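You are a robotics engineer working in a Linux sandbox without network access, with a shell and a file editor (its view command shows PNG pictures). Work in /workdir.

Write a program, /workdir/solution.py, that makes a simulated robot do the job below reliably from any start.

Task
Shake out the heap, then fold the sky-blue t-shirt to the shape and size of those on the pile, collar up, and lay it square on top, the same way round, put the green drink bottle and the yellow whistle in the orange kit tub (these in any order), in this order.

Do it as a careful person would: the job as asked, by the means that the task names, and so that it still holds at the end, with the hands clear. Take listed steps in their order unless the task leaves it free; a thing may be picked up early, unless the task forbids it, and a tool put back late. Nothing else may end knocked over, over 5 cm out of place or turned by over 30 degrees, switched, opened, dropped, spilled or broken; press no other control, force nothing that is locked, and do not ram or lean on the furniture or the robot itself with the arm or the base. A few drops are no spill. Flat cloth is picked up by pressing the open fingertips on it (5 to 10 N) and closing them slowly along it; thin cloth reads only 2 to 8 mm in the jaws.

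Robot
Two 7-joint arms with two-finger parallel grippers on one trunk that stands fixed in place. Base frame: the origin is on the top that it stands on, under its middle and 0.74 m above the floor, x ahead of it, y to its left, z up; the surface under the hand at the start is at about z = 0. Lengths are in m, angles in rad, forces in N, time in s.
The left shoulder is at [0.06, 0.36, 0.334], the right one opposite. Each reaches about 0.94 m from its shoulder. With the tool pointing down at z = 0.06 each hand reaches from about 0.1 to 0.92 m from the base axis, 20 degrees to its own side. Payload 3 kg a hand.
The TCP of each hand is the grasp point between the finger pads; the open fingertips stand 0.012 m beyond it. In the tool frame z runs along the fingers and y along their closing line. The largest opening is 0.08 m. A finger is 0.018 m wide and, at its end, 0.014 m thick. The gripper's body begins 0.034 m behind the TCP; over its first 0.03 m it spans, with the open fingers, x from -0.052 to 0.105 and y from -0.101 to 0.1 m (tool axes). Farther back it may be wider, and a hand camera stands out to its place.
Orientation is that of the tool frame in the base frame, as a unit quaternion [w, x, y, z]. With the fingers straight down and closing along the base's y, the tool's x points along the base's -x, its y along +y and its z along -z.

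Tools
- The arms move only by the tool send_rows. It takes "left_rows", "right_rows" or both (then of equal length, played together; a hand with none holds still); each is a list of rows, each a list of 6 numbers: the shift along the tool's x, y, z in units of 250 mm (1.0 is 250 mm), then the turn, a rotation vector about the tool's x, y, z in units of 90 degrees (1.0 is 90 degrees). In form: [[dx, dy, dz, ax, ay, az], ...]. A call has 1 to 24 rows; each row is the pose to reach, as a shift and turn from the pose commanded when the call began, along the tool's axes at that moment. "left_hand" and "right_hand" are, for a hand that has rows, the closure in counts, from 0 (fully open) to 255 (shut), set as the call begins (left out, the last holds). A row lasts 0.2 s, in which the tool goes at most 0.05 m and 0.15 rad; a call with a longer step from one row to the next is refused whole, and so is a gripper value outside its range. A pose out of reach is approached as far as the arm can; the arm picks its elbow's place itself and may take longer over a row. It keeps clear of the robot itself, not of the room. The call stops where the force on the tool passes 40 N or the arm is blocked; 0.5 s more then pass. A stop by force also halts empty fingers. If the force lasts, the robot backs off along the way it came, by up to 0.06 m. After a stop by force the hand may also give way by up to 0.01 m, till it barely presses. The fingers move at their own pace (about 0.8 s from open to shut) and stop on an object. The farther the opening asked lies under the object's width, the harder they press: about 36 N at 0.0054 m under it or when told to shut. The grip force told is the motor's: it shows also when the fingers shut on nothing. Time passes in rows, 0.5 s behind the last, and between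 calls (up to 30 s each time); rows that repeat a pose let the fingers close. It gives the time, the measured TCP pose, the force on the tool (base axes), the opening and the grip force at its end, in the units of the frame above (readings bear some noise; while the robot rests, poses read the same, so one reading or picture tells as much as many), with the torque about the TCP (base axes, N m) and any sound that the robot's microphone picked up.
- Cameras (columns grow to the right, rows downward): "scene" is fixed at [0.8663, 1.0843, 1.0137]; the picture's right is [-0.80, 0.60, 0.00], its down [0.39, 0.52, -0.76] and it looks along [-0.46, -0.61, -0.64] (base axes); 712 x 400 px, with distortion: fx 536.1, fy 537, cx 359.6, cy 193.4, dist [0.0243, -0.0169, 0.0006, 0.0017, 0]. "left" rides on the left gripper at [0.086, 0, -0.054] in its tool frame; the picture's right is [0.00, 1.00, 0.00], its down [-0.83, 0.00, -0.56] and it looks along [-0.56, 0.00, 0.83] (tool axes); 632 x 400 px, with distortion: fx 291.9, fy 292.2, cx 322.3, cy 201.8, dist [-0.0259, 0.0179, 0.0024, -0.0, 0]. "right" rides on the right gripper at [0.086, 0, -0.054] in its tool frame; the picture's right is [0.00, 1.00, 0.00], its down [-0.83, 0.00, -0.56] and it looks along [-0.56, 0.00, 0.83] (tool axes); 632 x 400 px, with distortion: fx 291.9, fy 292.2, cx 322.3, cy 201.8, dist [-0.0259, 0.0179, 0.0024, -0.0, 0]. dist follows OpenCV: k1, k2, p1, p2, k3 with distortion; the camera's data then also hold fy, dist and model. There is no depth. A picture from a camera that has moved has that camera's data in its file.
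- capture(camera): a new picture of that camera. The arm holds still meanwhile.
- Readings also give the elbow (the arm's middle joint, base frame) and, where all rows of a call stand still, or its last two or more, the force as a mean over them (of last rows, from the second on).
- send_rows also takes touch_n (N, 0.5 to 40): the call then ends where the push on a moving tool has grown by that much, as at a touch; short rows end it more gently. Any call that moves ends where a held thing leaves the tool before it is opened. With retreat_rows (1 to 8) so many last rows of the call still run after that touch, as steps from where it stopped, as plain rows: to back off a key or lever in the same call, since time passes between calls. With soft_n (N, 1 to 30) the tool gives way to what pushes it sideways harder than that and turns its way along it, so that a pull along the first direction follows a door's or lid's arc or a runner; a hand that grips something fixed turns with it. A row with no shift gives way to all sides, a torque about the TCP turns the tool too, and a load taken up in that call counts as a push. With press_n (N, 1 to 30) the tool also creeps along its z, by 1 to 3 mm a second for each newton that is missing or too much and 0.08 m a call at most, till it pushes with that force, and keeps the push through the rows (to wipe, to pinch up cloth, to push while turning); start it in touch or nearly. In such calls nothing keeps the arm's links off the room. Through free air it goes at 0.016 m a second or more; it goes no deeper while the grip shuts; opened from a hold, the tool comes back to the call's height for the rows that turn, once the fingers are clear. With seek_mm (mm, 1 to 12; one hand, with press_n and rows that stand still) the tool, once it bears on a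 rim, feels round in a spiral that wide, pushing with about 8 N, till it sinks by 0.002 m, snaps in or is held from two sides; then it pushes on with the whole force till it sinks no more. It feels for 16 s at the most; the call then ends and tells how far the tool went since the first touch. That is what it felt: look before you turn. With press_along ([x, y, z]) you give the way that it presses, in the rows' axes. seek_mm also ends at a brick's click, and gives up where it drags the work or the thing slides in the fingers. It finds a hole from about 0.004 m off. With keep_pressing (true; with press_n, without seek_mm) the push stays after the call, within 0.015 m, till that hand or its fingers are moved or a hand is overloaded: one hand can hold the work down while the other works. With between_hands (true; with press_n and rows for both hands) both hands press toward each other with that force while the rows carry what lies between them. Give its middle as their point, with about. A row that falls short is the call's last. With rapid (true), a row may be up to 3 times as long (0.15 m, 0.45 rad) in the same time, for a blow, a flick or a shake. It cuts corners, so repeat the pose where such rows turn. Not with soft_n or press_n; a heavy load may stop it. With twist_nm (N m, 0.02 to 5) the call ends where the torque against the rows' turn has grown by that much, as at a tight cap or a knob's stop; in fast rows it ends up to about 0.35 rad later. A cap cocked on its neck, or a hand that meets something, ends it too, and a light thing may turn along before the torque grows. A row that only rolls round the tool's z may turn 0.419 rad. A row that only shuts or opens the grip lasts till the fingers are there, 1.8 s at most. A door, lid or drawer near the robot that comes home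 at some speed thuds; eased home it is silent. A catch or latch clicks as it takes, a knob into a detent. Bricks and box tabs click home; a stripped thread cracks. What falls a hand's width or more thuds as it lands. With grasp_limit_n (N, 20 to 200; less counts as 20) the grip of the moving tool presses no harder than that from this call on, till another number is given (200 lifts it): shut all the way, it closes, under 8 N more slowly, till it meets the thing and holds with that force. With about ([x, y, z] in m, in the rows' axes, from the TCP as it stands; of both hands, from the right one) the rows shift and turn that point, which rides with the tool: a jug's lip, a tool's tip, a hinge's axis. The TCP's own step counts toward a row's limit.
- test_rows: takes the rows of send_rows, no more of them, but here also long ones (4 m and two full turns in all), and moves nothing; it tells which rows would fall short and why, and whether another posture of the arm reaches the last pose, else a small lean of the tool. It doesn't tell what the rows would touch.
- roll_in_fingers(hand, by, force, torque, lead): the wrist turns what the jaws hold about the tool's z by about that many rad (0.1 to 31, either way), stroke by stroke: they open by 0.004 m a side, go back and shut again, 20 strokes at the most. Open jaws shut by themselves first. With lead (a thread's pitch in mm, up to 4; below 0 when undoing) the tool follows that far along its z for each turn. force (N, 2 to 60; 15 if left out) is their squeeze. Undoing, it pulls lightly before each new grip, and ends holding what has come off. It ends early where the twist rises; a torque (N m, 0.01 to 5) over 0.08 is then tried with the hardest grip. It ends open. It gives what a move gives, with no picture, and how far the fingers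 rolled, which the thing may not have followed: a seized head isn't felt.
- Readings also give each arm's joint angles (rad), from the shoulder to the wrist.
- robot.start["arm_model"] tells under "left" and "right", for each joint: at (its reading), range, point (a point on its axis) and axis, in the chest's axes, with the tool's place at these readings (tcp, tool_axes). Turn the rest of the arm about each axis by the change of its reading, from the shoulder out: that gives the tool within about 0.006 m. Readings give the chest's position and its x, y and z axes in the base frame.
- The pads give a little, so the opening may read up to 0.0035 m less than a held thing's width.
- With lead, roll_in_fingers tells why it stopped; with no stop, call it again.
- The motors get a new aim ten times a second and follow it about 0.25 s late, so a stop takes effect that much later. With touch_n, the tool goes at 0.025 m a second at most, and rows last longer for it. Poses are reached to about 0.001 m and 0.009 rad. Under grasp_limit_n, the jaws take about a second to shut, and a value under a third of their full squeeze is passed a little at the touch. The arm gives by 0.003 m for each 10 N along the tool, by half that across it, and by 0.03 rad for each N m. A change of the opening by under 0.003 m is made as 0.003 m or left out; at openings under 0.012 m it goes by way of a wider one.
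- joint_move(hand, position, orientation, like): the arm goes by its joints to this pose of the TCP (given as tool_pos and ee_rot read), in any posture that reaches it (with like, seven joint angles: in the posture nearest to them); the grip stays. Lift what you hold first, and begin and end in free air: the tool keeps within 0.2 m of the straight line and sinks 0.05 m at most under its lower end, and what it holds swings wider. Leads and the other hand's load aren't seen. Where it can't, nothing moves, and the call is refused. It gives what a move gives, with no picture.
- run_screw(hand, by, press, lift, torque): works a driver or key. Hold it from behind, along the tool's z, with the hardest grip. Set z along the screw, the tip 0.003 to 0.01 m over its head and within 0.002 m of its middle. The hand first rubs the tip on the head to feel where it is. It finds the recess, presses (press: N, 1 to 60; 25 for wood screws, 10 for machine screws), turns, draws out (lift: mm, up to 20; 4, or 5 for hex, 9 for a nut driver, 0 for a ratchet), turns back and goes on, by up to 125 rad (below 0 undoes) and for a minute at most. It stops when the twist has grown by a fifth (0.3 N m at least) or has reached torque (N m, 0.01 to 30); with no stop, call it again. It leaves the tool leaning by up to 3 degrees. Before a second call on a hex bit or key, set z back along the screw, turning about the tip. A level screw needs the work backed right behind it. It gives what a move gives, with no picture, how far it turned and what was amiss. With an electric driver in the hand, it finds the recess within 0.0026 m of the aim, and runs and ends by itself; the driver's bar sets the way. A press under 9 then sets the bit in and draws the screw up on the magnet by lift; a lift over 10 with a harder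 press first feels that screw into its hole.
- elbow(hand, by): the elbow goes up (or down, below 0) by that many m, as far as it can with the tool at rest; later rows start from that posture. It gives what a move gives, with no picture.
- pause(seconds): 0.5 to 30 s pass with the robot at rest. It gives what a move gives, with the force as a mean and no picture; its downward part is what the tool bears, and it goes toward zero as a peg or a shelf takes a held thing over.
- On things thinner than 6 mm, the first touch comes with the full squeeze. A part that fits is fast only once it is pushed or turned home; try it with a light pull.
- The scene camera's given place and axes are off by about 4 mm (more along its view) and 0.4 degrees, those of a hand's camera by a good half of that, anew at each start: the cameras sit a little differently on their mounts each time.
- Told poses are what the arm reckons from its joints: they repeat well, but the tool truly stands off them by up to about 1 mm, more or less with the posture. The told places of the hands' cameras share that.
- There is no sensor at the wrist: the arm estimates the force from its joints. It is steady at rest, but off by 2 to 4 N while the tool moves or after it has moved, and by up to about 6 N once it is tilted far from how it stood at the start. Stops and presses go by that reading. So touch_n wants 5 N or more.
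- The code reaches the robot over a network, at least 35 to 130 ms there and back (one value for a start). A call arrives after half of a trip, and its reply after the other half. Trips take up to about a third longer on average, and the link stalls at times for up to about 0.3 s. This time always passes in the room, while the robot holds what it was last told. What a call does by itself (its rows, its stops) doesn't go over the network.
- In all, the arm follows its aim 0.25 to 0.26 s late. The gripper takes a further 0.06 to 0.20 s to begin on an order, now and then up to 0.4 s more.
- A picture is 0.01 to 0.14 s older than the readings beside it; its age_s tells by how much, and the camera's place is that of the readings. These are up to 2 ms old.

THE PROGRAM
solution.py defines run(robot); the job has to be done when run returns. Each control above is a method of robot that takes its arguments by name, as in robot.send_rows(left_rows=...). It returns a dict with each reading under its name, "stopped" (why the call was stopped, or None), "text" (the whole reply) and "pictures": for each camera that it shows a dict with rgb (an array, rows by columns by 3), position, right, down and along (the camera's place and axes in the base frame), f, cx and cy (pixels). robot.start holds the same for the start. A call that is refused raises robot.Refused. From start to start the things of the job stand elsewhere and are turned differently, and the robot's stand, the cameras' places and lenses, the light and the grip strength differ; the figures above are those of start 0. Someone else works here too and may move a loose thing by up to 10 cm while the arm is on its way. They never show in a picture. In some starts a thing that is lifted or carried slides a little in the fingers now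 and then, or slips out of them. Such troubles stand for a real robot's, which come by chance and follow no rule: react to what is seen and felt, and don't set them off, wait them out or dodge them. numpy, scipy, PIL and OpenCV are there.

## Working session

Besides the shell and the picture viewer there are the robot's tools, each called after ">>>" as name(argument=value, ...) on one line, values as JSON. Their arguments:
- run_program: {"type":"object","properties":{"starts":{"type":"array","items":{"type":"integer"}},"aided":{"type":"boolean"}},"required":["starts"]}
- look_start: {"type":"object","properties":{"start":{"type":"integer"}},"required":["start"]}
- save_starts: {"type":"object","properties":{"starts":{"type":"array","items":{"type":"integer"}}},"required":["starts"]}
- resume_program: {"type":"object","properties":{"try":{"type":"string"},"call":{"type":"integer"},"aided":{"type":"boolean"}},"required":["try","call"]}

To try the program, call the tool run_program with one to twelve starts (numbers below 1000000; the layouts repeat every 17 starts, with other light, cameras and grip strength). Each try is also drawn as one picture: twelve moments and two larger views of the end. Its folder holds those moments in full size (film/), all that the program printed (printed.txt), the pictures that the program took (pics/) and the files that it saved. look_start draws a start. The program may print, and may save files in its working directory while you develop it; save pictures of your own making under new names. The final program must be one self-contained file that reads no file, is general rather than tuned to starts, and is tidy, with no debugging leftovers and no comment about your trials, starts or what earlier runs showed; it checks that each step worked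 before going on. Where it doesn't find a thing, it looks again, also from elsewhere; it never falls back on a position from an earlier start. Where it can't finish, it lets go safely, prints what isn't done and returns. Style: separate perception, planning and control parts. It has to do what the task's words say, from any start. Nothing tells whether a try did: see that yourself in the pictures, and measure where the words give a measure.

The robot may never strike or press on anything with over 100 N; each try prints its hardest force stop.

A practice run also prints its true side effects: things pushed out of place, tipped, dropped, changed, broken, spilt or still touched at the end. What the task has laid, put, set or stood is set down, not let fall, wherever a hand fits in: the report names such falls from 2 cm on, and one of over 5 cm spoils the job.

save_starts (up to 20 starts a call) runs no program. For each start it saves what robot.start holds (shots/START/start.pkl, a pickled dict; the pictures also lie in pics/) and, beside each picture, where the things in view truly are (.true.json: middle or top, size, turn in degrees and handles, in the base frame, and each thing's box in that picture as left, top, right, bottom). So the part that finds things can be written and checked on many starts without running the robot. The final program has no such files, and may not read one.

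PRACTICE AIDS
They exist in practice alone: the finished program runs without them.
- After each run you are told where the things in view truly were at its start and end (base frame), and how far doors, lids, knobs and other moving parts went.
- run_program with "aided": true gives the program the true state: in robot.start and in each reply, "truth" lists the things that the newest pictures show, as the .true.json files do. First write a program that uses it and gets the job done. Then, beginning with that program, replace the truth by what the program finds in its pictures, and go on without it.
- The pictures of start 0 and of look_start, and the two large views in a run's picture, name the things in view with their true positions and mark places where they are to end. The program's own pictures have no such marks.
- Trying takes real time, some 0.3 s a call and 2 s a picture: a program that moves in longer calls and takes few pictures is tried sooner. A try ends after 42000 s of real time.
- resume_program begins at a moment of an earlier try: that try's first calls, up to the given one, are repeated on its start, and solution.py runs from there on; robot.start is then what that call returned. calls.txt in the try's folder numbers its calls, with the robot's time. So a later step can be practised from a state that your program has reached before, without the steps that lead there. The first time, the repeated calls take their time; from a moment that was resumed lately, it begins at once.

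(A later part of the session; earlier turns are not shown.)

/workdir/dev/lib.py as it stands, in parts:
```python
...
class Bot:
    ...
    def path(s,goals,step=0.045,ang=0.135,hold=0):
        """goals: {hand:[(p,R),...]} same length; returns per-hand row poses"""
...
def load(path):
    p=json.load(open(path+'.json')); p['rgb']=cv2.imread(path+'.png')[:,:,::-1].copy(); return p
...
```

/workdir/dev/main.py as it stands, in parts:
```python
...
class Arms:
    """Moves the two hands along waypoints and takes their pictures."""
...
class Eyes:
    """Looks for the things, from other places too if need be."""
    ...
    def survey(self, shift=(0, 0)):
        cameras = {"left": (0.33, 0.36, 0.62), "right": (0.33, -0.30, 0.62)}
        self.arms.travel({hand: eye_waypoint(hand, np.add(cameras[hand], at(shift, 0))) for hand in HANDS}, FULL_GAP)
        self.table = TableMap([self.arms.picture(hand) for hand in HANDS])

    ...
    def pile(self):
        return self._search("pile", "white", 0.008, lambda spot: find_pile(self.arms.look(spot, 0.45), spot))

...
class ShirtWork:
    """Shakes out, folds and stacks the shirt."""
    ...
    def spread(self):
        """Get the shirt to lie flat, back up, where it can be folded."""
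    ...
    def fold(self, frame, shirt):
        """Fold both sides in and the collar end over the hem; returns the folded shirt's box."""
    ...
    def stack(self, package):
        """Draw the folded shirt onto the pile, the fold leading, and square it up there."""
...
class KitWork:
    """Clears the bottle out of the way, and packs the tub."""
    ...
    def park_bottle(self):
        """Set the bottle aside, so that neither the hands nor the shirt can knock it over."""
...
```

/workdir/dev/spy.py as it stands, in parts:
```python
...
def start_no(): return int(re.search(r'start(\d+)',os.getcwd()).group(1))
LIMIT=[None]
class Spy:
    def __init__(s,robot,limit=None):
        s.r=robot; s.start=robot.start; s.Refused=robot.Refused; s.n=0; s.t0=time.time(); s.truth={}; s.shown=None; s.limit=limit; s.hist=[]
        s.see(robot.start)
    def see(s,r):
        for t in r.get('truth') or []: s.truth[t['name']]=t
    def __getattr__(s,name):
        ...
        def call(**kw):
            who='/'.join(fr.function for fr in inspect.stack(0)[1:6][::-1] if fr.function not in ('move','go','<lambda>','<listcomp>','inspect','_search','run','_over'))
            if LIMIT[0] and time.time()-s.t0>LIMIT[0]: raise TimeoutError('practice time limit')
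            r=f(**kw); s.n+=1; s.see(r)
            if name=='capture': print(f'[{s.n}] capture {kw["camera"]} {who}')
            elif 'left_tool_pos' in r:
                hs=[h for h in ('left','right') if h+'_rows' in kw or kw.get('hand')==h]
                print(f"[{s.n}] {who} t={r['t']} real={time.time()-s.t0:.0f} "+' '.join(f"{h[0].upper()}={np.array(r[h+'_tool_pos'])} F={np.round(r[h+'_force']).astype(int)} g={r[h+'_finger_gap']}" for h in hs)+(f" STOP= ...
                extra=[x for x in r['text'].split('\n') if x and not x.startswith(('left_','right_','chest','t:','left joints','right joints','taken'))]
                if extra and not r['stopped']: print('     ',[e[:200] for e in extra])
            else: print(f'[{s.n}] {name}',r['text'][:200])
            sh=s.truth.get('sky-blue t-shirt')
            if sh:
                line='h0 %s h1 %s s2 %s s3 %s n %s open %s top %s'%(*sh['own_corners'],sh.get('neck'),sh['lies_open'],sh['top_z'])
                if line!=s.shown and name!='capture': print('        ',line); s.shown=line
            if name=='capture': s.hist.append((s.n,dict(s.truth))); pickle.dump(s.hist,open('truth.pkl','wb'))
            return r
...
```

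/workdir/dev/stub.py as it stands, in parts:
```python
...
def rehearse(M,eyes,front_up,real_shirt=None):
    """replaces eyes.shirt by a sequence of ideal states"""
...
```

View /workdir/viz/a.png

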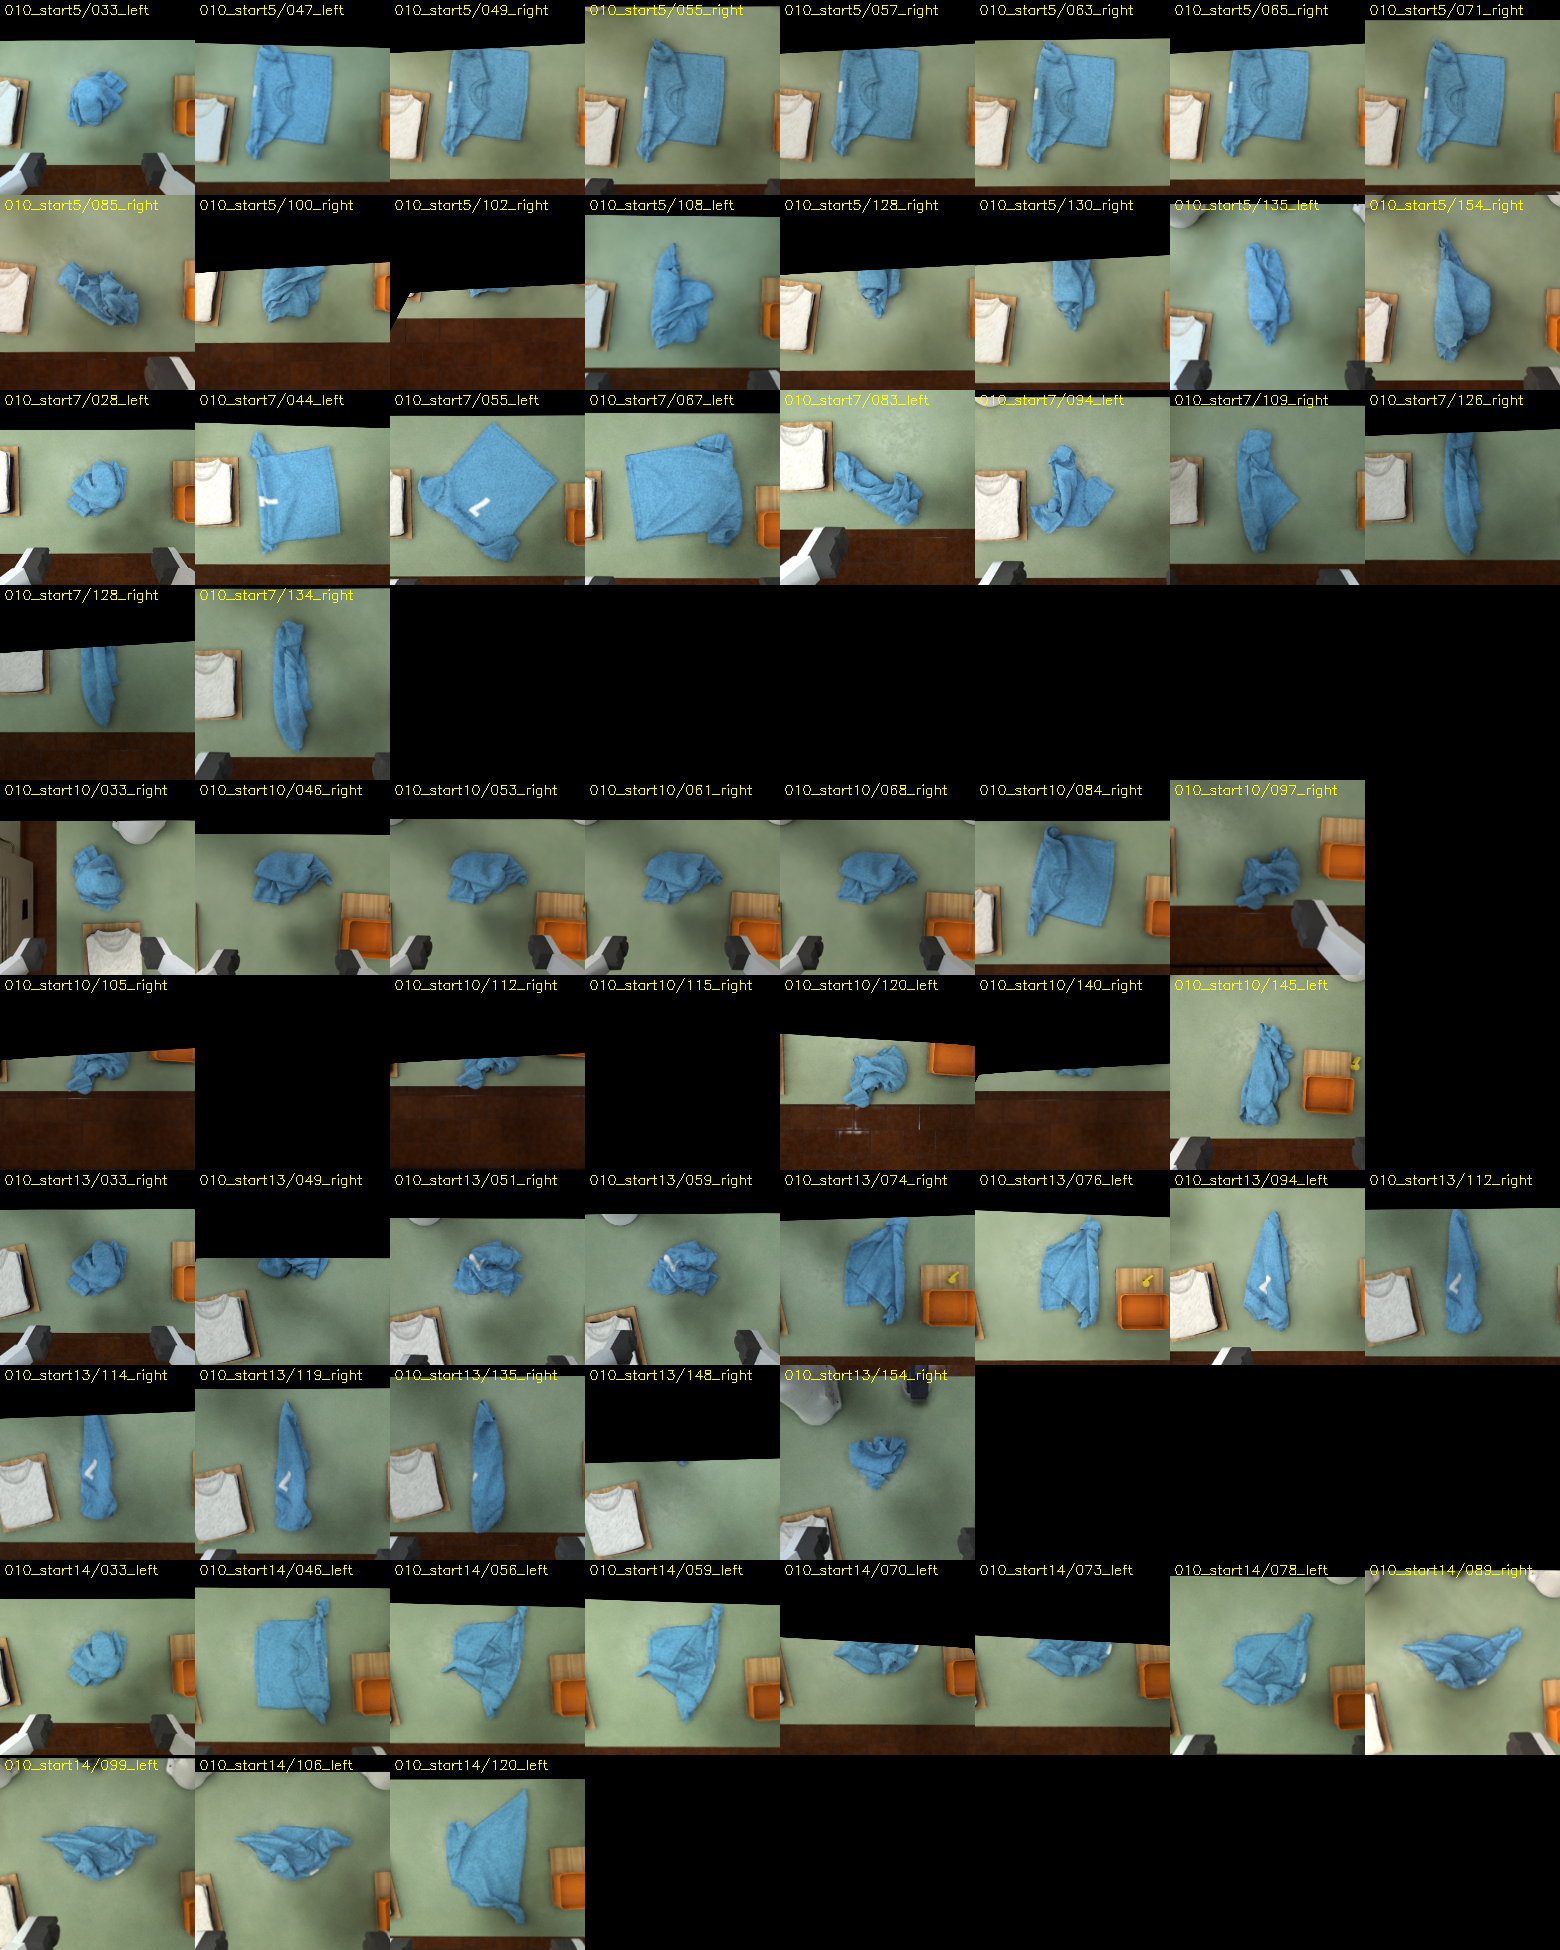

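```bash
cd /workdir; python3 - <<'E'
s=open('dev/spy.py').read()
s=s.replace("""g={r[h+'_finger_gap']}" for h in hs)""","""g={r[h+'_finger_gap']} q={' '.join('%.1f'%v for v in r[h+'_joint angles'][:3])}" for h in hs)""")
s=s.replace("r=f(**kw); s.n+=1; s.see(r)","r=f(**kw); s.n+=1; s.see(r); s.calls.append((name,kw,{k:v for k,v in r.items() if k not in ('pictures','truth')})); pickle.dump(s.calls,open('calls.pkl','wb'))")
s=s.replace("s.hist=[]\n","s.hist=[]; s.calls=[('start',{},{k:v for k,v in robot.start.items() if k not in ('pictures','truth')})]\n")
open('dev/spy.py','w').write(s)
import pickle
print([k for k in pickle.load(open('shots/1/start.pkl','rb'))])
E
cat > solution.py <<'E'
import sys; sys.path.insert(0,'/workdir/dev')
from spy import *
import main as M, stub
@logged
def run(robot):
    LIMIT[0]=900
    arms=M.Arms(robot); eyes=M.Eyes(arms); kit=M.KitWork(arms,eyes)
    eyes.survey(); kit.park_bottle()
    W=M.ShirtWork(arms,eyes,eyes.pile())
    stub.rehearse(M,eyes,start_no()%2==0)
    mv=arms.move
    def move(ways,speed=M.STEADY,gap=None,**o):
        ways={h:np.array(w,float) for h,w in ways.items()}
        for w in ways.values(): w[:,2]=np.maximum(w[:,2],0.125)
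        return mv(ways,0.22 if 'touch_n' in o else speed,0.03)
    arms.move=move; arms.holds=lambda h:True; arms.force=lambda h:np.array([0,0,8.]); arms.gap=lambda h:0.004
    pic=arms.picture; n=[0]
    def picture(h):
        n[0]+=1
        return pic(h) if n[0]<2 else None
    arms.picture=picture
    W.stack(W.fold(*W.spread()))
E
```

```text
['stopped', 'text', 't', 'left_tool_pos', 'left_ee_rot', 'left_force', 'left_ft_torque', 'left_finger_gap', 'left_finger_force', 'left_joint angles', 'left_elbow', 'right_tool_pos', 'right_ee_rot', 'right_force', 'right_ft_torque', 'right_finger_gap', 'right_finger_force', 'right_joint angles', 'right_elbow', 'chest position', 'chest axes', 'pictures', 'arm_model']
```

>>> run_program(starts=[2,5,6,7,13], aided=true)

```text
start 2: the program ran to its end; ended at 141 s after 76 calls; force stops 0; side effects: none; picture: runs/011_start2/film.png
truly, at the start (base frame, m): sky-blue t-shirt middle [0.513, -0.086, 0.032], its own corners (two of the hem, then the upper outer ends) [[0.434, -0.09, 0.001], [0.506, -0.081, 0.001], [0.562, -0.184, 0.001], [0.458, -0.009, 0.001]], the middle of its top edge [0.597, -0.108, 0.005], 20% lying open; green drink bottle middle [0.466, 0.195, 0.078], turned 94.0 degrees; tub top [0.579, 0.254, 0.012], turned 94.0 degrees; yellow whistle middle [0.428, 0.3, 0.019], turned 99.0 degrees; orange kit tub middle [0.579, 0.254, 0.033], turned 94.0 degrees; football kit board middle [0.537, 0.251, 0.004], turned 94.0 degrees
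truly, at the end (base frame, m): sky-blue t-shirt middle [0.513, -0.086, 0.032], its own corners (two of the hem, then the upper outer ends) [[0.434, -0.09, 0.001], [0.506, -0.081, 0.001], [0.562, -0.184, 0.001], [0.458, -0.009, 0.001]], the middle of its top edge [0.597, -0.108, 0.005], 20% lying open; green drink bottle middle [0.26, 0.605, 0.07], turned 143.0 degrees; tub top [0.579, 0.254, 0.012], turned 94.0 degrees; yellow whistle middle [0.428, 0.3, 0.019], turned 99.0 degrees; folded white t-shirt middle [0.463, -0.477, 0.039], turned 96.0 degrees; folded blue t-shirt middle [0.463, -0.484, 0.018], turned 93.0 degrees; shirt board middle [0.466, -0.48, 0.004], turned 94.0 degrees; football kit board middle [0.537, 0.251, 0.004], turned 94.0 degrees; orange kit tub middle [0.579, 0.254, 0.033], turned 94.0 degrees
ok

start 5: the program ran to its end; ended at 154 s after 81 calls; force stops 0; side effects: none; picture: runs/011_start5/film.png
truly, at the start (base frame, m): sky-blue t-shirt middle [0.507, -0.004, 0.032], its own corners (two of the hem, then the upper outer ends) [[0.586, 0.0, 0.001], [0.514, -0.009, 0.001], [0.458, 0.094, 0.001], [0.562, -0.081, 0.001]], the middle of its top edge [0.423, 0.018, 0.005], 21% lying open; green drink bottle middle [0.451, 0.321, 0.078], turned 89.0 degrees; tub top [0.57, 0.369, 0.012], turned 89.0 degrees; yellow whistle middle [0.457, 0.42, 0.018], turned 70.0 degrees; orange kit tub middle [0.57, 0.369, 0.033], turned 89.0 degrees; football kit board middle [0.527, 0.37, 0.004], turned 89.0 degrees
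truly, at the end (base frame, m): sky-blue t-shirt middle [0.507, -0.004, 0.032], its own corners (two of the hem, then the upper outer ends) [[0.586, 0.0, 0.001], [0.514, -0.009, 0.001], [0.458, 0.094, 0.001], [0.562, -0.081, 0.001]], the middle of its top edge [0.423, 0.018, 0.005], 21% lying open; green drink bottle middle [0.216, 0.698, 0.07], turned 134.0 degrees; tub top [0.57, 0.369, 0.012], turned 89.0 degrees; yellow whistle middle [0.457, 0.42, 0.018], turned 70.0 degrees; folded white t-shirt middle [0.549, -0.357, 0.039], turned 84.0 degrees; folded blue t-shirt middle [0.55, -0.355, 0.018], turned 81.0 degrees; shirt board middle [0.551, -0.36, 0.004], turned 83.0 degrees; football kit board middle [0.527, 0.37, 0.004], turned 89.0 degrees; orange kit tub middle [0.57, 0.369, 0.033], turned 89.0 degrees
ok

start 6: the program ran to its end; ended at 112 s after 62 calls; force stops 0; side effects: none; picture: runs/011_start6/film.png
truly, at the start (base frame, m): sky-blue t-shirt middle [0.513, -0.036, 0.032], its own corners (two of the hem, then the upper outer ends) [[0.434, -0.04, 0.001], [0.506, -0.031, 0.001], [0.562, -0.134, 0.001], [0.458, 0.041, 0.001]], the middle of its top edge [0.597, -0.058, 0.005], 20% lying open; green drink bottle middle [0.457, 0.23, 0.078], turned 70.0 degrees; tub top [0.577, 0.31, 0.012], turned 90.0 degrees; yellow whistle middle [0.454, 0.343, 0.018], turned -1.0 degrees; orange kit tub middle [0.577, 0.31, 0.033], turned 90.0 degrees; football kit board middle [0.534, 0.31, 0.004], turned 90.0 degrees
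truly, at the end (base frame, m): sky-blue t-shirt middle [0.513, -0.036, 0.032], its own corners (two of the hem, then the upper outer ends) [[0.434, -0.04, 0.001], [0.506, -0.031, 0.001], [0.562, -0.134, 0.001], [0.458, 0.041, 0.001]], the middle of its top edge [0.597, -0.058, 0.005], 20% lying open; green drink bottle middle [0.211, 0.651, 0.07], turned 114.0 degrees; tub top [0.577, 0.31, 0.012], turned 90.0 degrees; yellow whistle middle [0.454, 0.343, 0.018], turned -1.0 degrees; shirt board middle [0.549, -0.463, 0.004], turned 97.0 degrees
^^^^^^^^^^^^^^^^^^^^
  File "/workdir/dev/main.py", line 1068, in travel
    raise Trouble("the hands cannot get to where they are needed")
main.Trouble: the hands cannot get to where they are needed

start 7: the program ran to its end; ended at 144 s after 76 calls; force stops 0; side effects: none; picture: runs/011_start7/film.png
truly, at the start (base frame, m): sky-blue t-shirt middle [0.513, 0.064, 0.032], its own corners (two of the hem, then the upper outer ends) [[0.434, 0.06, 0.001], [0.506, 0.069, 0.001], [0.562, -0.034, 0.001], [0.458, 0.141, 0.001]], the middle of its top edge [0.597, 0.042, 0.005], 20% lying open; green drink bottle middle [0.445, 0.36, 0.078], turned 90.0 degrees; tub top [0.563, 0.41, 0.012], turned 90.0 degrees; yellow whistle middle [0.419, 0.475, 0.018], turned -154.0 degrees; orange kit tub middle [0.563, 0.41, 0.033], turned 90.0 degrees; football kit board middle [0.52, 0.41, 0.004], turned 90.0 degrees
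truly, at the end (base frame, m): sky-blue t-shirt middle [0.513, 0.064, 0.032], its own corners (two of the hem, then the upper outer ends) [[0.434, 0.06, 0.001], [0.506, 0.069, 0.001], [0.562, -0.034, 0.001], [0.458, 0.141, 0.001]], the middle of its top edge [0.597, 0.042, 0.005], 20% lying open; green drink bottle middle [0.213, 0.748, 0.07], turned -180.0 degrees; tub top [0.563, 0.41, 0.012], turned 90.0 degrees; yellow whistle middle [0.419, 0.475, 0.018], turned -154.0 degrees; folded white t-shirt middle [0.485, -0.327, 0.039], turned 93.0 degrees; folded blue t-shirt middle [0.486, -0.331, 0.018], turned 90.0 degrees; football kit board middle [0.52, 0.41, 0.004], turned 90.0 degrees; orange kit tub middle [0.563, 0.41, 0.033], turned 90.0 degrees; shirt board middle [0.488, -0.33, 0.004], turned 91.0 degrees
ok

start 13: the program ran to its end; ended at 210 s after 115 calls; force stops 0; side effects: none; picture: runs/011_start13/film.png
truly, at the start (base frame, m): sky-blue t-shirt middle [0.513, -0.036, 0.032], its own corners (two of the hem, then the upper outer ends) [[0.434, -0.04, 0.001], [0.506, -0.031, 0.001], [0.562, -0.134, 0.001], [0.458, 0.041, 0.001]], the middle of its top edge [0.597, -0.058, 0.005], 20% lying open; green drink bottle middle [0.445, 0.26, 0.078], turned 90.0 degrees; tub top [0.563, 0.31, 0.012], turned 90.0 degrees; yellow whistle middle [0.462, 0.336, 0.018], turned -141.0 degrees; orange kit tub middle [0.563, 0.31, 0.033], turned 90.0 degrees; football kit board middle [0.52, 0.31, 0.004], turned 90.0 degrees; folded white t-shirt middle [0.566, -0.378, 0.039], turned 104.0 degrees; folded blue t-shirt middle [0.567, -0.387, 0.018], turned 101.0 degrees; shirt board middle [0.569, -0.38, 0.004], turned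 103.0 degrees
truly, at the end (base frame, m): sky-blue t-shirt middle [0.513, -0.036, 0.032], its own corners (two of the hem, then the upper outer ends) [[0.434, -0.04, 0.001], [0.506, -0.031, 0.001], [0.562, -0.134, 0.001], [0.458, 0.041, 0.001]], the middle of its top edge [0.597, -0.058, 0.005], 20% lying open; green drink bottle middle [0.313, 0.654, 0.07], turned 135.0 degrees; tub top [0.563, 0.31, 0.012], turned 90.0 degrees; yellow whistle middle [0.462, 0.336, 0.018], turned -141.0 degrees; folded white t-shirt middle [0.566, -0.378, 0.039], turned 104.0 degrees; folded blue t-shirt middle [0.567, -0.387, 0.018], turned 101.0 degrees; shirt board middle [0.569, -0.38, 0.004], turned 103.0 degrees
pread()))
                    ~~~~~~~~^^
  File "/workdir/dev/main.py", line 1251, in spread
    raise Trouble("the shirt does not come to lie flat")
main.Trouble: the shirt does not come to lie flat
```

```bash
cd /workdir; ls; ls dev dev/src; wc -l dev/src/*.py; cat dev/src/0_head.py dev/src/5_control.py
```

```text
dev
pics
runs
shots
solution.py
start0
viz
dev:
__pycache__
build.sh
chroma.py
colstat.py
crop.py
heaps.py
heapview.py
kin.py
lib.py
main.py
mock.py
mock_a.py
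seq.py
sheet.py
spy.py
src
stub.py
survey_sheet.py
t_job.py
t_kit.py
t_perc.py
t_pile.py
t_plan.py
tables.py

dev/src:
0_head.py
1_perception.py
2_map.py
3_kit.py
4_planning.py
5_control.py
6_job.py
  122 dev/src/0_head.py
  285 dev/src/1_perception.py
   67 dev/src/2_map.py
   75 dev/src/3_kit.py
  364 dev/src/4_planning.py
  249 dev/src/5_control.py
  320 dev/src/6_job.py
 1482 total
"""Shake out and fold a t-shirt, lay it on the pile, and pack the kit tub.

Parts: geometry, perception (hand cameras), planning, control, and the job itself.
Lengths are in m and angles in rad, in the base frame unless noted otherwise.
"""
from collections import namedtuple

import cv2
import numpy as np
from scipy import ndimage
from scipy.optimize import least_squares
from scipy.spatial import cKDTree
from scipy.spatial.transform import Rotation

# --- The robot ---
HANDS = ("left", "right")
SIDE = {"left": 1.0, "right": -1.0}
SHOULDER = {"left": np.array([0.06, 0.36]), "right": np.array([0.06, -0.36])}
SHOULDER_Z = 0.334
REACH = (0.29, 0.79)        # from the shoulder's axis, fingers straight down
FULL_GAP = 0.08
TIP = 0.012                 # the fingertips stand this far beyond the TCP
CAMERA_PLACE = np.array([0.086, 0.0, -0.054])
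CAMERA_TILT = np.arctan2(0.56, 0.83)
# The hand's body from above, as discs: (along the heading, along the closing line, radius).
HAND_BODY = np.array([[0, -0.08, 0.03], [0, -0.04, 0.032], [0, 0.04, 0.032], [0, 0.08, 0.03],
                      [0.028, 0, 0.028], [-0.045, 0, 0.025], [-0.082, 0, 0.026]])

# --- The things ---
LAYER = 0.0022              # thickness of the cloth
HEM_HALF = 0.1625
SHIRT_LENGTH = 0.40
# One half of the flat shirt: (across, along from the hem to the collar).
SHIRT_HALF = np.array([[HEM_HALF, 0.0], [0.155, 0.255], [0.20, 0.245], [0.24, 0.33],
                       [0.15, 0.37], [0.055, SHIRT_LENGTH]])
SHIRT_OUTLINE = np.vstack([SHIRT_HALF, SHIRT_HALF[::-1] * [-1, 1]])
# ... and the part of it that has to be there for the shirt to count as flat.
SHIRT_BODY = np.array([[0.14, 0.015], [0.135, 0.25], [0.125, 0.355], [0.07, 0.375], [0.05, 0.33]])
CORNER_INSET = 0.013        # from a corner along the edge to the middle of the fingers
PILE_TOP = 0.05
TUB_SIZE = (0.16, 0.12)
TUB_RIM = 0.058
TUB_FLOOR = 0.012
BOARD_TOP = 0.008
BOTTLE_RADIUS = 0.027
BOTTLE_PROFILE = ((0.002, 0.026), (0.1, BOTTLE_RADIUS), (0.128, 0.02), (0.14, 0.006))   # (height, radius)
BOTTLE_MIDDLE, BOTTLE_CAP = 0.06, 0.124


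class Trouble(Exception):
    """A step did not work and cannot be repeated."""


class Spoilt(Exception):
    """The shirt has to be spread out again."""


# =============================================================================
# Geometry
# =============================================================================

def unit(v):
    return np.asarray(v, float) / max(np.linalg.norm(v), 1e-9)


def norm(v):
    return float(np.linalg.norm(v))


def bearing(v):
    return float(np.arctan2(v[1], v[0]))


def toward(angle):
    return np.array([np.cos(angle), np.sin(angle)])


def wrap(angle):
    return (angle + np.pi) % (2 * np.pi) - np.pi


def at(point, z):
    return np.array([point[0], point[1], z])


def other(hand):
    return "right" if hand == "left" else "left"


def rectangle(half_width, start, end):
    return np.array([[half_width, start], [half_width, end], [-half_width, end], [-half_width, start]])


def along_polygon(corners, spacing):
    """Points spread evenly along a closed polygon."""
    closed = np.vstack([corners, corners[:1]])
    run = np.r_[0, np.cumsum(np.linalg.norm(np.diff(closed, axis=0), axis=1))]
    steps = np.linspace(0, run[-1], max(int(run[-1] / spacing), 4), endpoint=False)
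    return np.column_stack([np.interp(steps, run, closed[:, k]) for k in (0, 1)])


class Frame(namedtuple("Frame", "origin angle")):
    """A frame on the table. Local points are (across, along); `angle` is the bearing of along."""

    @property
    def along(self):
        return toward(self.angle)

    @property
    def across(self):
        return toward(self.angle - np.pi / 2)

    def world(self, local):
        return self.origin + np.asarray(local, float) @ np.array([self.across, self.along])

    def local(self, points):
        return (np.asarray(points, float) - self.origin) @ np.array([self.across, self.along]).T

    def shifted(self, across, along):
        return Frame(self.world([across, along]), self.angle)


# =============================================================================
# Control
# =============================================================================

ROW_TIME = 0.2
FAST, STEADY, SLOW = 0.48, 0.22, 0.1       # m/s


def attitude(hand, way_point):
    """The tool's axes at a waypoint, leaning in or out only as far as the arm's reach asks."""
    point, (yaw, pitch) = way_point[:3], way_point[3:]
    upright = Rotation.from_euler("ZY", [yaw, -pitch]).as_matrix() @ np.diag([-1.0, 1.0, -1.0])
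    axis = np.cross(at(unit(point[:2] - SHOULDER[hand]), 0), [0, 0, 1.0])

    def leaning(lean):
        axes = Rotation.from_rotvec(axis * lean).as_matrix() @ upright
        flange = point - 0.207 * axes[:, 2] - at(SHOULDER[hand], SHOULDER_Z)
        return axes, norm(flange - 0.088 * unit(flange - axes[:, 2] * (flange @ axes[:, 2])))

    lean, (axes, wrist) = 0.0, leaning(0.0)
    while wrist > 0.695 and lean < 0.9:
        lean += 0.01
        axes, wrist = leaning(lean)
    while wrist < 0.23 and lean > -0.6 and point[2] < 0.36:
        lean -= 0.01
        axes, wrist = leaning(lean)
    return axes


def eye_waypoint(hand, camera, yaw=0.0, lean=0.17):
    """The waypoint that puts the hand's camera at a place, looking down and `lean` ahead."""
    axes = Rotation.from_euler("ZY", [yaw, CAMERA_TILT - lean]).as_matrix() @ np.diag([-1.0, 1.0, -1.0])
    point = np.asarray(camera) - axes @ CAMERA_PLACE
    return within_wrist(hand, [waypoint(point, point[2], yaw, lean - CAMERA_TILT)])[0][0]


class Arms:
    """Moves the two hands along waypoints and takes their pictures."""

    def __init__(self, robot):
        self.robot, self.reading = robot, robot.start
        self.casts, self.aim, self.place = {}, {}, {}
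        for hand in HANDS:
            self._adopt(hand)

    def pose(self, hand):
        w, x, y, z = self.reading[hand + "_ee_rot"]
        return np.array(self.reading[hand + "_tool_pos"], float), Rotation.from_quat([x, y, z, w]).as_matrix()

    def gap(self, hand):
        return self.reading[hand + "_finger_gap"]

    def force(self, hand):
        return np.array(self.reading[hand + "_force"], float)

    def _adopt(self, hand):
        """Carry on from where the hand really is."""
        point, axes = self.aim[hand] = self.pose(hand)
        yaw = bearing(axes[:2, 1]) - np.pi / 2
        pitch = np.arctan2(axes[:2, 2] @ toward(yaw), -axes[2, 2])
        self.place[hand] = within_wrist(hand, [waypoint(point, point[2], yaw, pitch)])[0][0]

    def _poses(self, ways, speeds):
        """Row by row, the waypoint and the pose of each hand."""
        rapid = max(speeds) > 0.245
        most_turn = 0.32 if rapid else 0.13
        place, pose, rows = {h: self.place[h] for h in ways}, {h: self.aim[h] for h in ways}, []
        for k, speed in enumerate(speeds):
            steps = {h: ways[h][k] - place[h] for h in ways}
            if k < len(speeds) - 1 and all(not step.any() for step in steps.values()):
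                continue
            count = max(int(np.ceil(max(norm(s[:3]) / (speed * ROW_TIME), norm(s[3:]) / most_turn, 1) - 1e-6))
                        for s in steps.values())
            for i in range(1, count + 1):
                mid = {h: place[h] + steps[h] * i / count for h in ways}
                turns = {h: Rotation.from_matrix(pose[h][1].T @ attitude(h, mid[h])).as_rotvec() for h in ways}
                parts = max(int(np.ceil(max(norm(turn) / (1.1 * most_turn), 1))) for turn in turns.values())
                for t in np.arange(1, parts + 1) / parts:
                    rows.append({h: (mid[h], (pose[h][0] + t * (mid[h][:3] - pose[h][0]),
                                              pose[h][1] @ Rotation.from_rotvec(t * turns[h]).as_matrix()))
                                 for h in ways})
                pose = {h: rows[-1][h][1] for h in ways}
            place = {h: ways[h][k] for h in ways}
        return rows, rapid

    def _row(self, hand, pose):
        point, axes = self.aim[hand]
        turn = Rotation.from_matrix(axes.T @ pose[1]).as_rotvec()
        return [float(v) for v in np.r_[axes.T @ (pose[0] - point) / 0.25, turn / (np.pi / 2)]]

    def move(self, ways, speed=STEADY, gap=None, **options):
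        """Follow the ways, one speed for all or one for each leg. True if the hands got there."""
        ways = {hand: np.array(way, float) for hand, way in ways.items()}
        rows, rapid = self._poses(ways, np.broadcast_to(speed, len(next(iter(ways.values())))))
        if rapid:
            options["rapid"] = True
        for first in range(0, len(rows), 24):
            chunk = rows[first:first + 24]
            for hand in ways:
                options[hand + "_rows"] = [self._row(hand, row[hand][1]) for row in chunk]
                if gap is not None:
                    options[hand + "_hand"] = int(round(255 * (1 - gap / FULL_GAP)))
            self.reading = self.robot.send_rows(**options)
            arrived = not self.reading["stopped"] and all(self._is_at(h, chunk[-1][h][1]) for h in ways)
            for hand in ways:
                self.place[hand], self.aim[hand] = chunk[-1][hand]
                if not arrived or "press_n" in options:
                    self._adopt(hand)
            if not arrived:
                return False
        return True

    def _is_at(self, hand, pose):
        point, axes = self.pose(hand)
        return norm(point - pose[0]) < 0.012 and Rotation.from_matrix(axes.T @ pose[1]).magnitude() < 0.06

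    def can_follow(self, hand, way):
        """Whether the robot says that the hand alone can follow the way from where it is."""
        rows, _ = self._poses({hand: np.array(way)}, [0.7] * len(way))
        chosen = [rows[int(k)] for k in np.linspace(0, len(rows) - 1, min(len(rows), 24))]
        try:
            reply = self.robot.test_rows(**{hand + "_rows": [self._row(hand, row[hand][1]) for row in chosen]})
        except self.robot.Refused:
            return False
        return "fall short" not in reply["text"]

    def shifted(self, hand, offset=(0, 0), rise=0.0):
        return self.place[hand] + np.r_[offset, rise, 0, 0]

    def raised(self, hand, z=SAFE_Z):
        return self.shifted(hand, rise=max(z - self.place[hand][2], 0))

    def route(self, hand, goal, height=SAFE_Z):
        """Up, round the arm's own base, over the goal and down to it."""
        start, over = self.raised(hand, height), np.r_[goal[:2], max(goal[2], height), goal[3:]]
        between = start + np.array([[0.33], [0.67]]) * (over - start)
        radii = [norm(w[:2] - SHOULDER[hand]) for w in (start, over)]
        for w in between:
            outward = w[:2] - SHOULDER[hand]
            w[:2] = SHOULDER[hand] + unit(outward) * max(norm(outward), min(*radii, 0.4))
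        return np.array([start, *between, over, goal])

    def travel(self, goals, gap=None, insist=True):
        """Take empty hands to waypoints, over everything on the table."""
        def go(hands):
            return self.move({hand: self.route(hand, goals[hand]) for hand in hands}, FAST, gap)

        if go(list(goals)):
            return
        for _ in range(2):
            if all([go([hand]) or self._repose(hand, self.route(hand, goals[hand])[-2]) and go([hand])
                    for hand in goals]):
                return
        if insist:
            raise Trouble("the hands cannot get to where they are needed")

    def _repose(self, hand, goal):
        """Reach a waypoint in free air in whatever posture the arm needs."""
        x, y, z, w = Rotation.from_matrix(attitude(hand, goal)).as_quat()
        try:
            self.reading = self.robot.joint_move(hand=hand, position=[float(v) for v in goal[:3]],
                                                 orientation=[float(v) for v in (w, x, y, z)])
        except self.robot.Refused:
            return False
        self._adopt(hand)
        return not self.reading["stopped"]

    def rest_waypoint(self, hand):
        return waypoint((0.37, 0.46 * SIDE[hand]), 0.33, 0.0)

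    def picture(self, hand):
        view = View(self.robot.capture(camera=hand)["pictures"][hand], self.casts.get(hand))
        self.casts[hand] = view.cast
        return view

    def look(self, point, height):
        """A picture of a place from above, or from as near to that as an arm gets."""
        hand = "left" if point[1] > 0 else "right"
        outward = point[:2] - SHOULDER[hand]
        if outward[0] < 0.15 and SIDE[hand] * outward[1] > 0.15:
            yaw, ahead = bearing(outward), 0.02
        else:
            yaw, ahead = 0.0, max(0.3 - point[0], 0.02)
        eye = eye_waypoint(hand, at(point[:2] + ahead * toward(yaw), height), yaw, 0.19 - np.arctan(ahead / height))
        self.travel({hand: eye, other(hand): self.rest_waypoint(other(hand))}, FULL_GAP, insist=False)
        return self.picture(hand)

    def squeeze(self, hands, gap, shifts=None, rows=5, **options):
        """Set the opening while the hands creep by their shifts."""
        shifts = shifts or {}
        creep = np.minimum(np.arange(1, rows + 1) / 2, 1)
        ways = {hand: [self.shifted(hand, t * shifts.get(hand, np.zeros(2)) + 1e-4 * (k % 2))
                       for k, t in enumerate(creep)] for hand in hands}
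        return self.move(ways, STEADY, gap, **options)

    def hover(self, starts, gap):
        self.travel({hand: np.r_[w[:2], max(w[2] + 0.09, 0.13), w[3:]] for hand, w in starts.items()}, gap)

    def pinch(self, grips, gap, inward=None, layers=1, support=0.0):
        """Press the open fingertips on cloth and close them, ending at the waypoints `grips`.

        With `inward`, the inner finger stands still while the outer one sweeps the edge up to it.
        """
        shifts = {hand: inward[hand] * gap / 2 if inward else np.zeros(2) for hand in grips}
        floor = support + TIP + (layers - 1) * LAYER
        starts = {hand: np.r_[w[:2] - shifts[hand], floor + 0.009 * abs(np.sin(w[4])), w[3:]] for hand, w in grips.items()}
        self.hover(starts, gap)
        down = {hand: [w + [0, 0, rise, 0, 0] for rise in (0.05, 0.018, 0.004, 0)] for hand, w in starts.items()}
        if not self.move(down, [STEADY, 0.16, 0.07, 0.02]):
            return False
        for _ in range(3):
            pushes = {hand: self.force(hand)[2] for hand in grips}
            if all(4.5 < push < 15 for push in pushes.values()):
                break
            self.move({hand: [self.shifted(hand, rise=np.clip((push - 8) * 3e-4, -0.002, 0.006))]
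                       for hand, push in pushes.items()})
        self.squeeze(grips, 0.0, shifts)
        if any(self.gap(hand) > 0.02 for hand in grips):
            self.squeeze(grips, 0.0, rows=3)
        return self.holds(grips)

    def holds(self, hands):
        return all(0.0012 < self.gap(hand) < 0.025 for hand in hands)

    def comb_off(self, hands, direction, length=0.04):
        """Open a little and stroke on low, so that the pinched edge is laid out, then lift."""
        ways = {hand: [self.shifted(hand, direction * run, rise) for run, rise in
                       ((0.001, 0), (0.005, 0), (length, 0), (length + 0.008, 0.02))] for hand in hands}
        self.move(ways, [STEADY, STEADY, SLOW, STEADY], COMB_GAP)

    def let_go(self, hands):
        self.squeeze(hands, 0.04, rows=3)
        self.move({hand: [self.shifted(hand, rise=0.05)] for hand in hands})



    def set_down(self, hands):
        """Bring whatever the hands still hold down to the table and let go of it."""
        for hand in hands:
            if 0.0012 < self.gap(hand) < 0.062 and self.place[hand][2] > 0.1:
                self.move({hand: [self.shifted(hand, rise=0.1 - self.place[hand][2])]})
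        self.let_go(hands)

    def feel_down(self, hand, z):
        """Lower the hand slowly until it touches something, but not below z."""
        drop = self.place[hand][2] - z
        self.move({hand: [self.shifted(hand, rise=-drop)]}, 0.025, touch_n=6)
        return bool(self.reading["stopped"])
```

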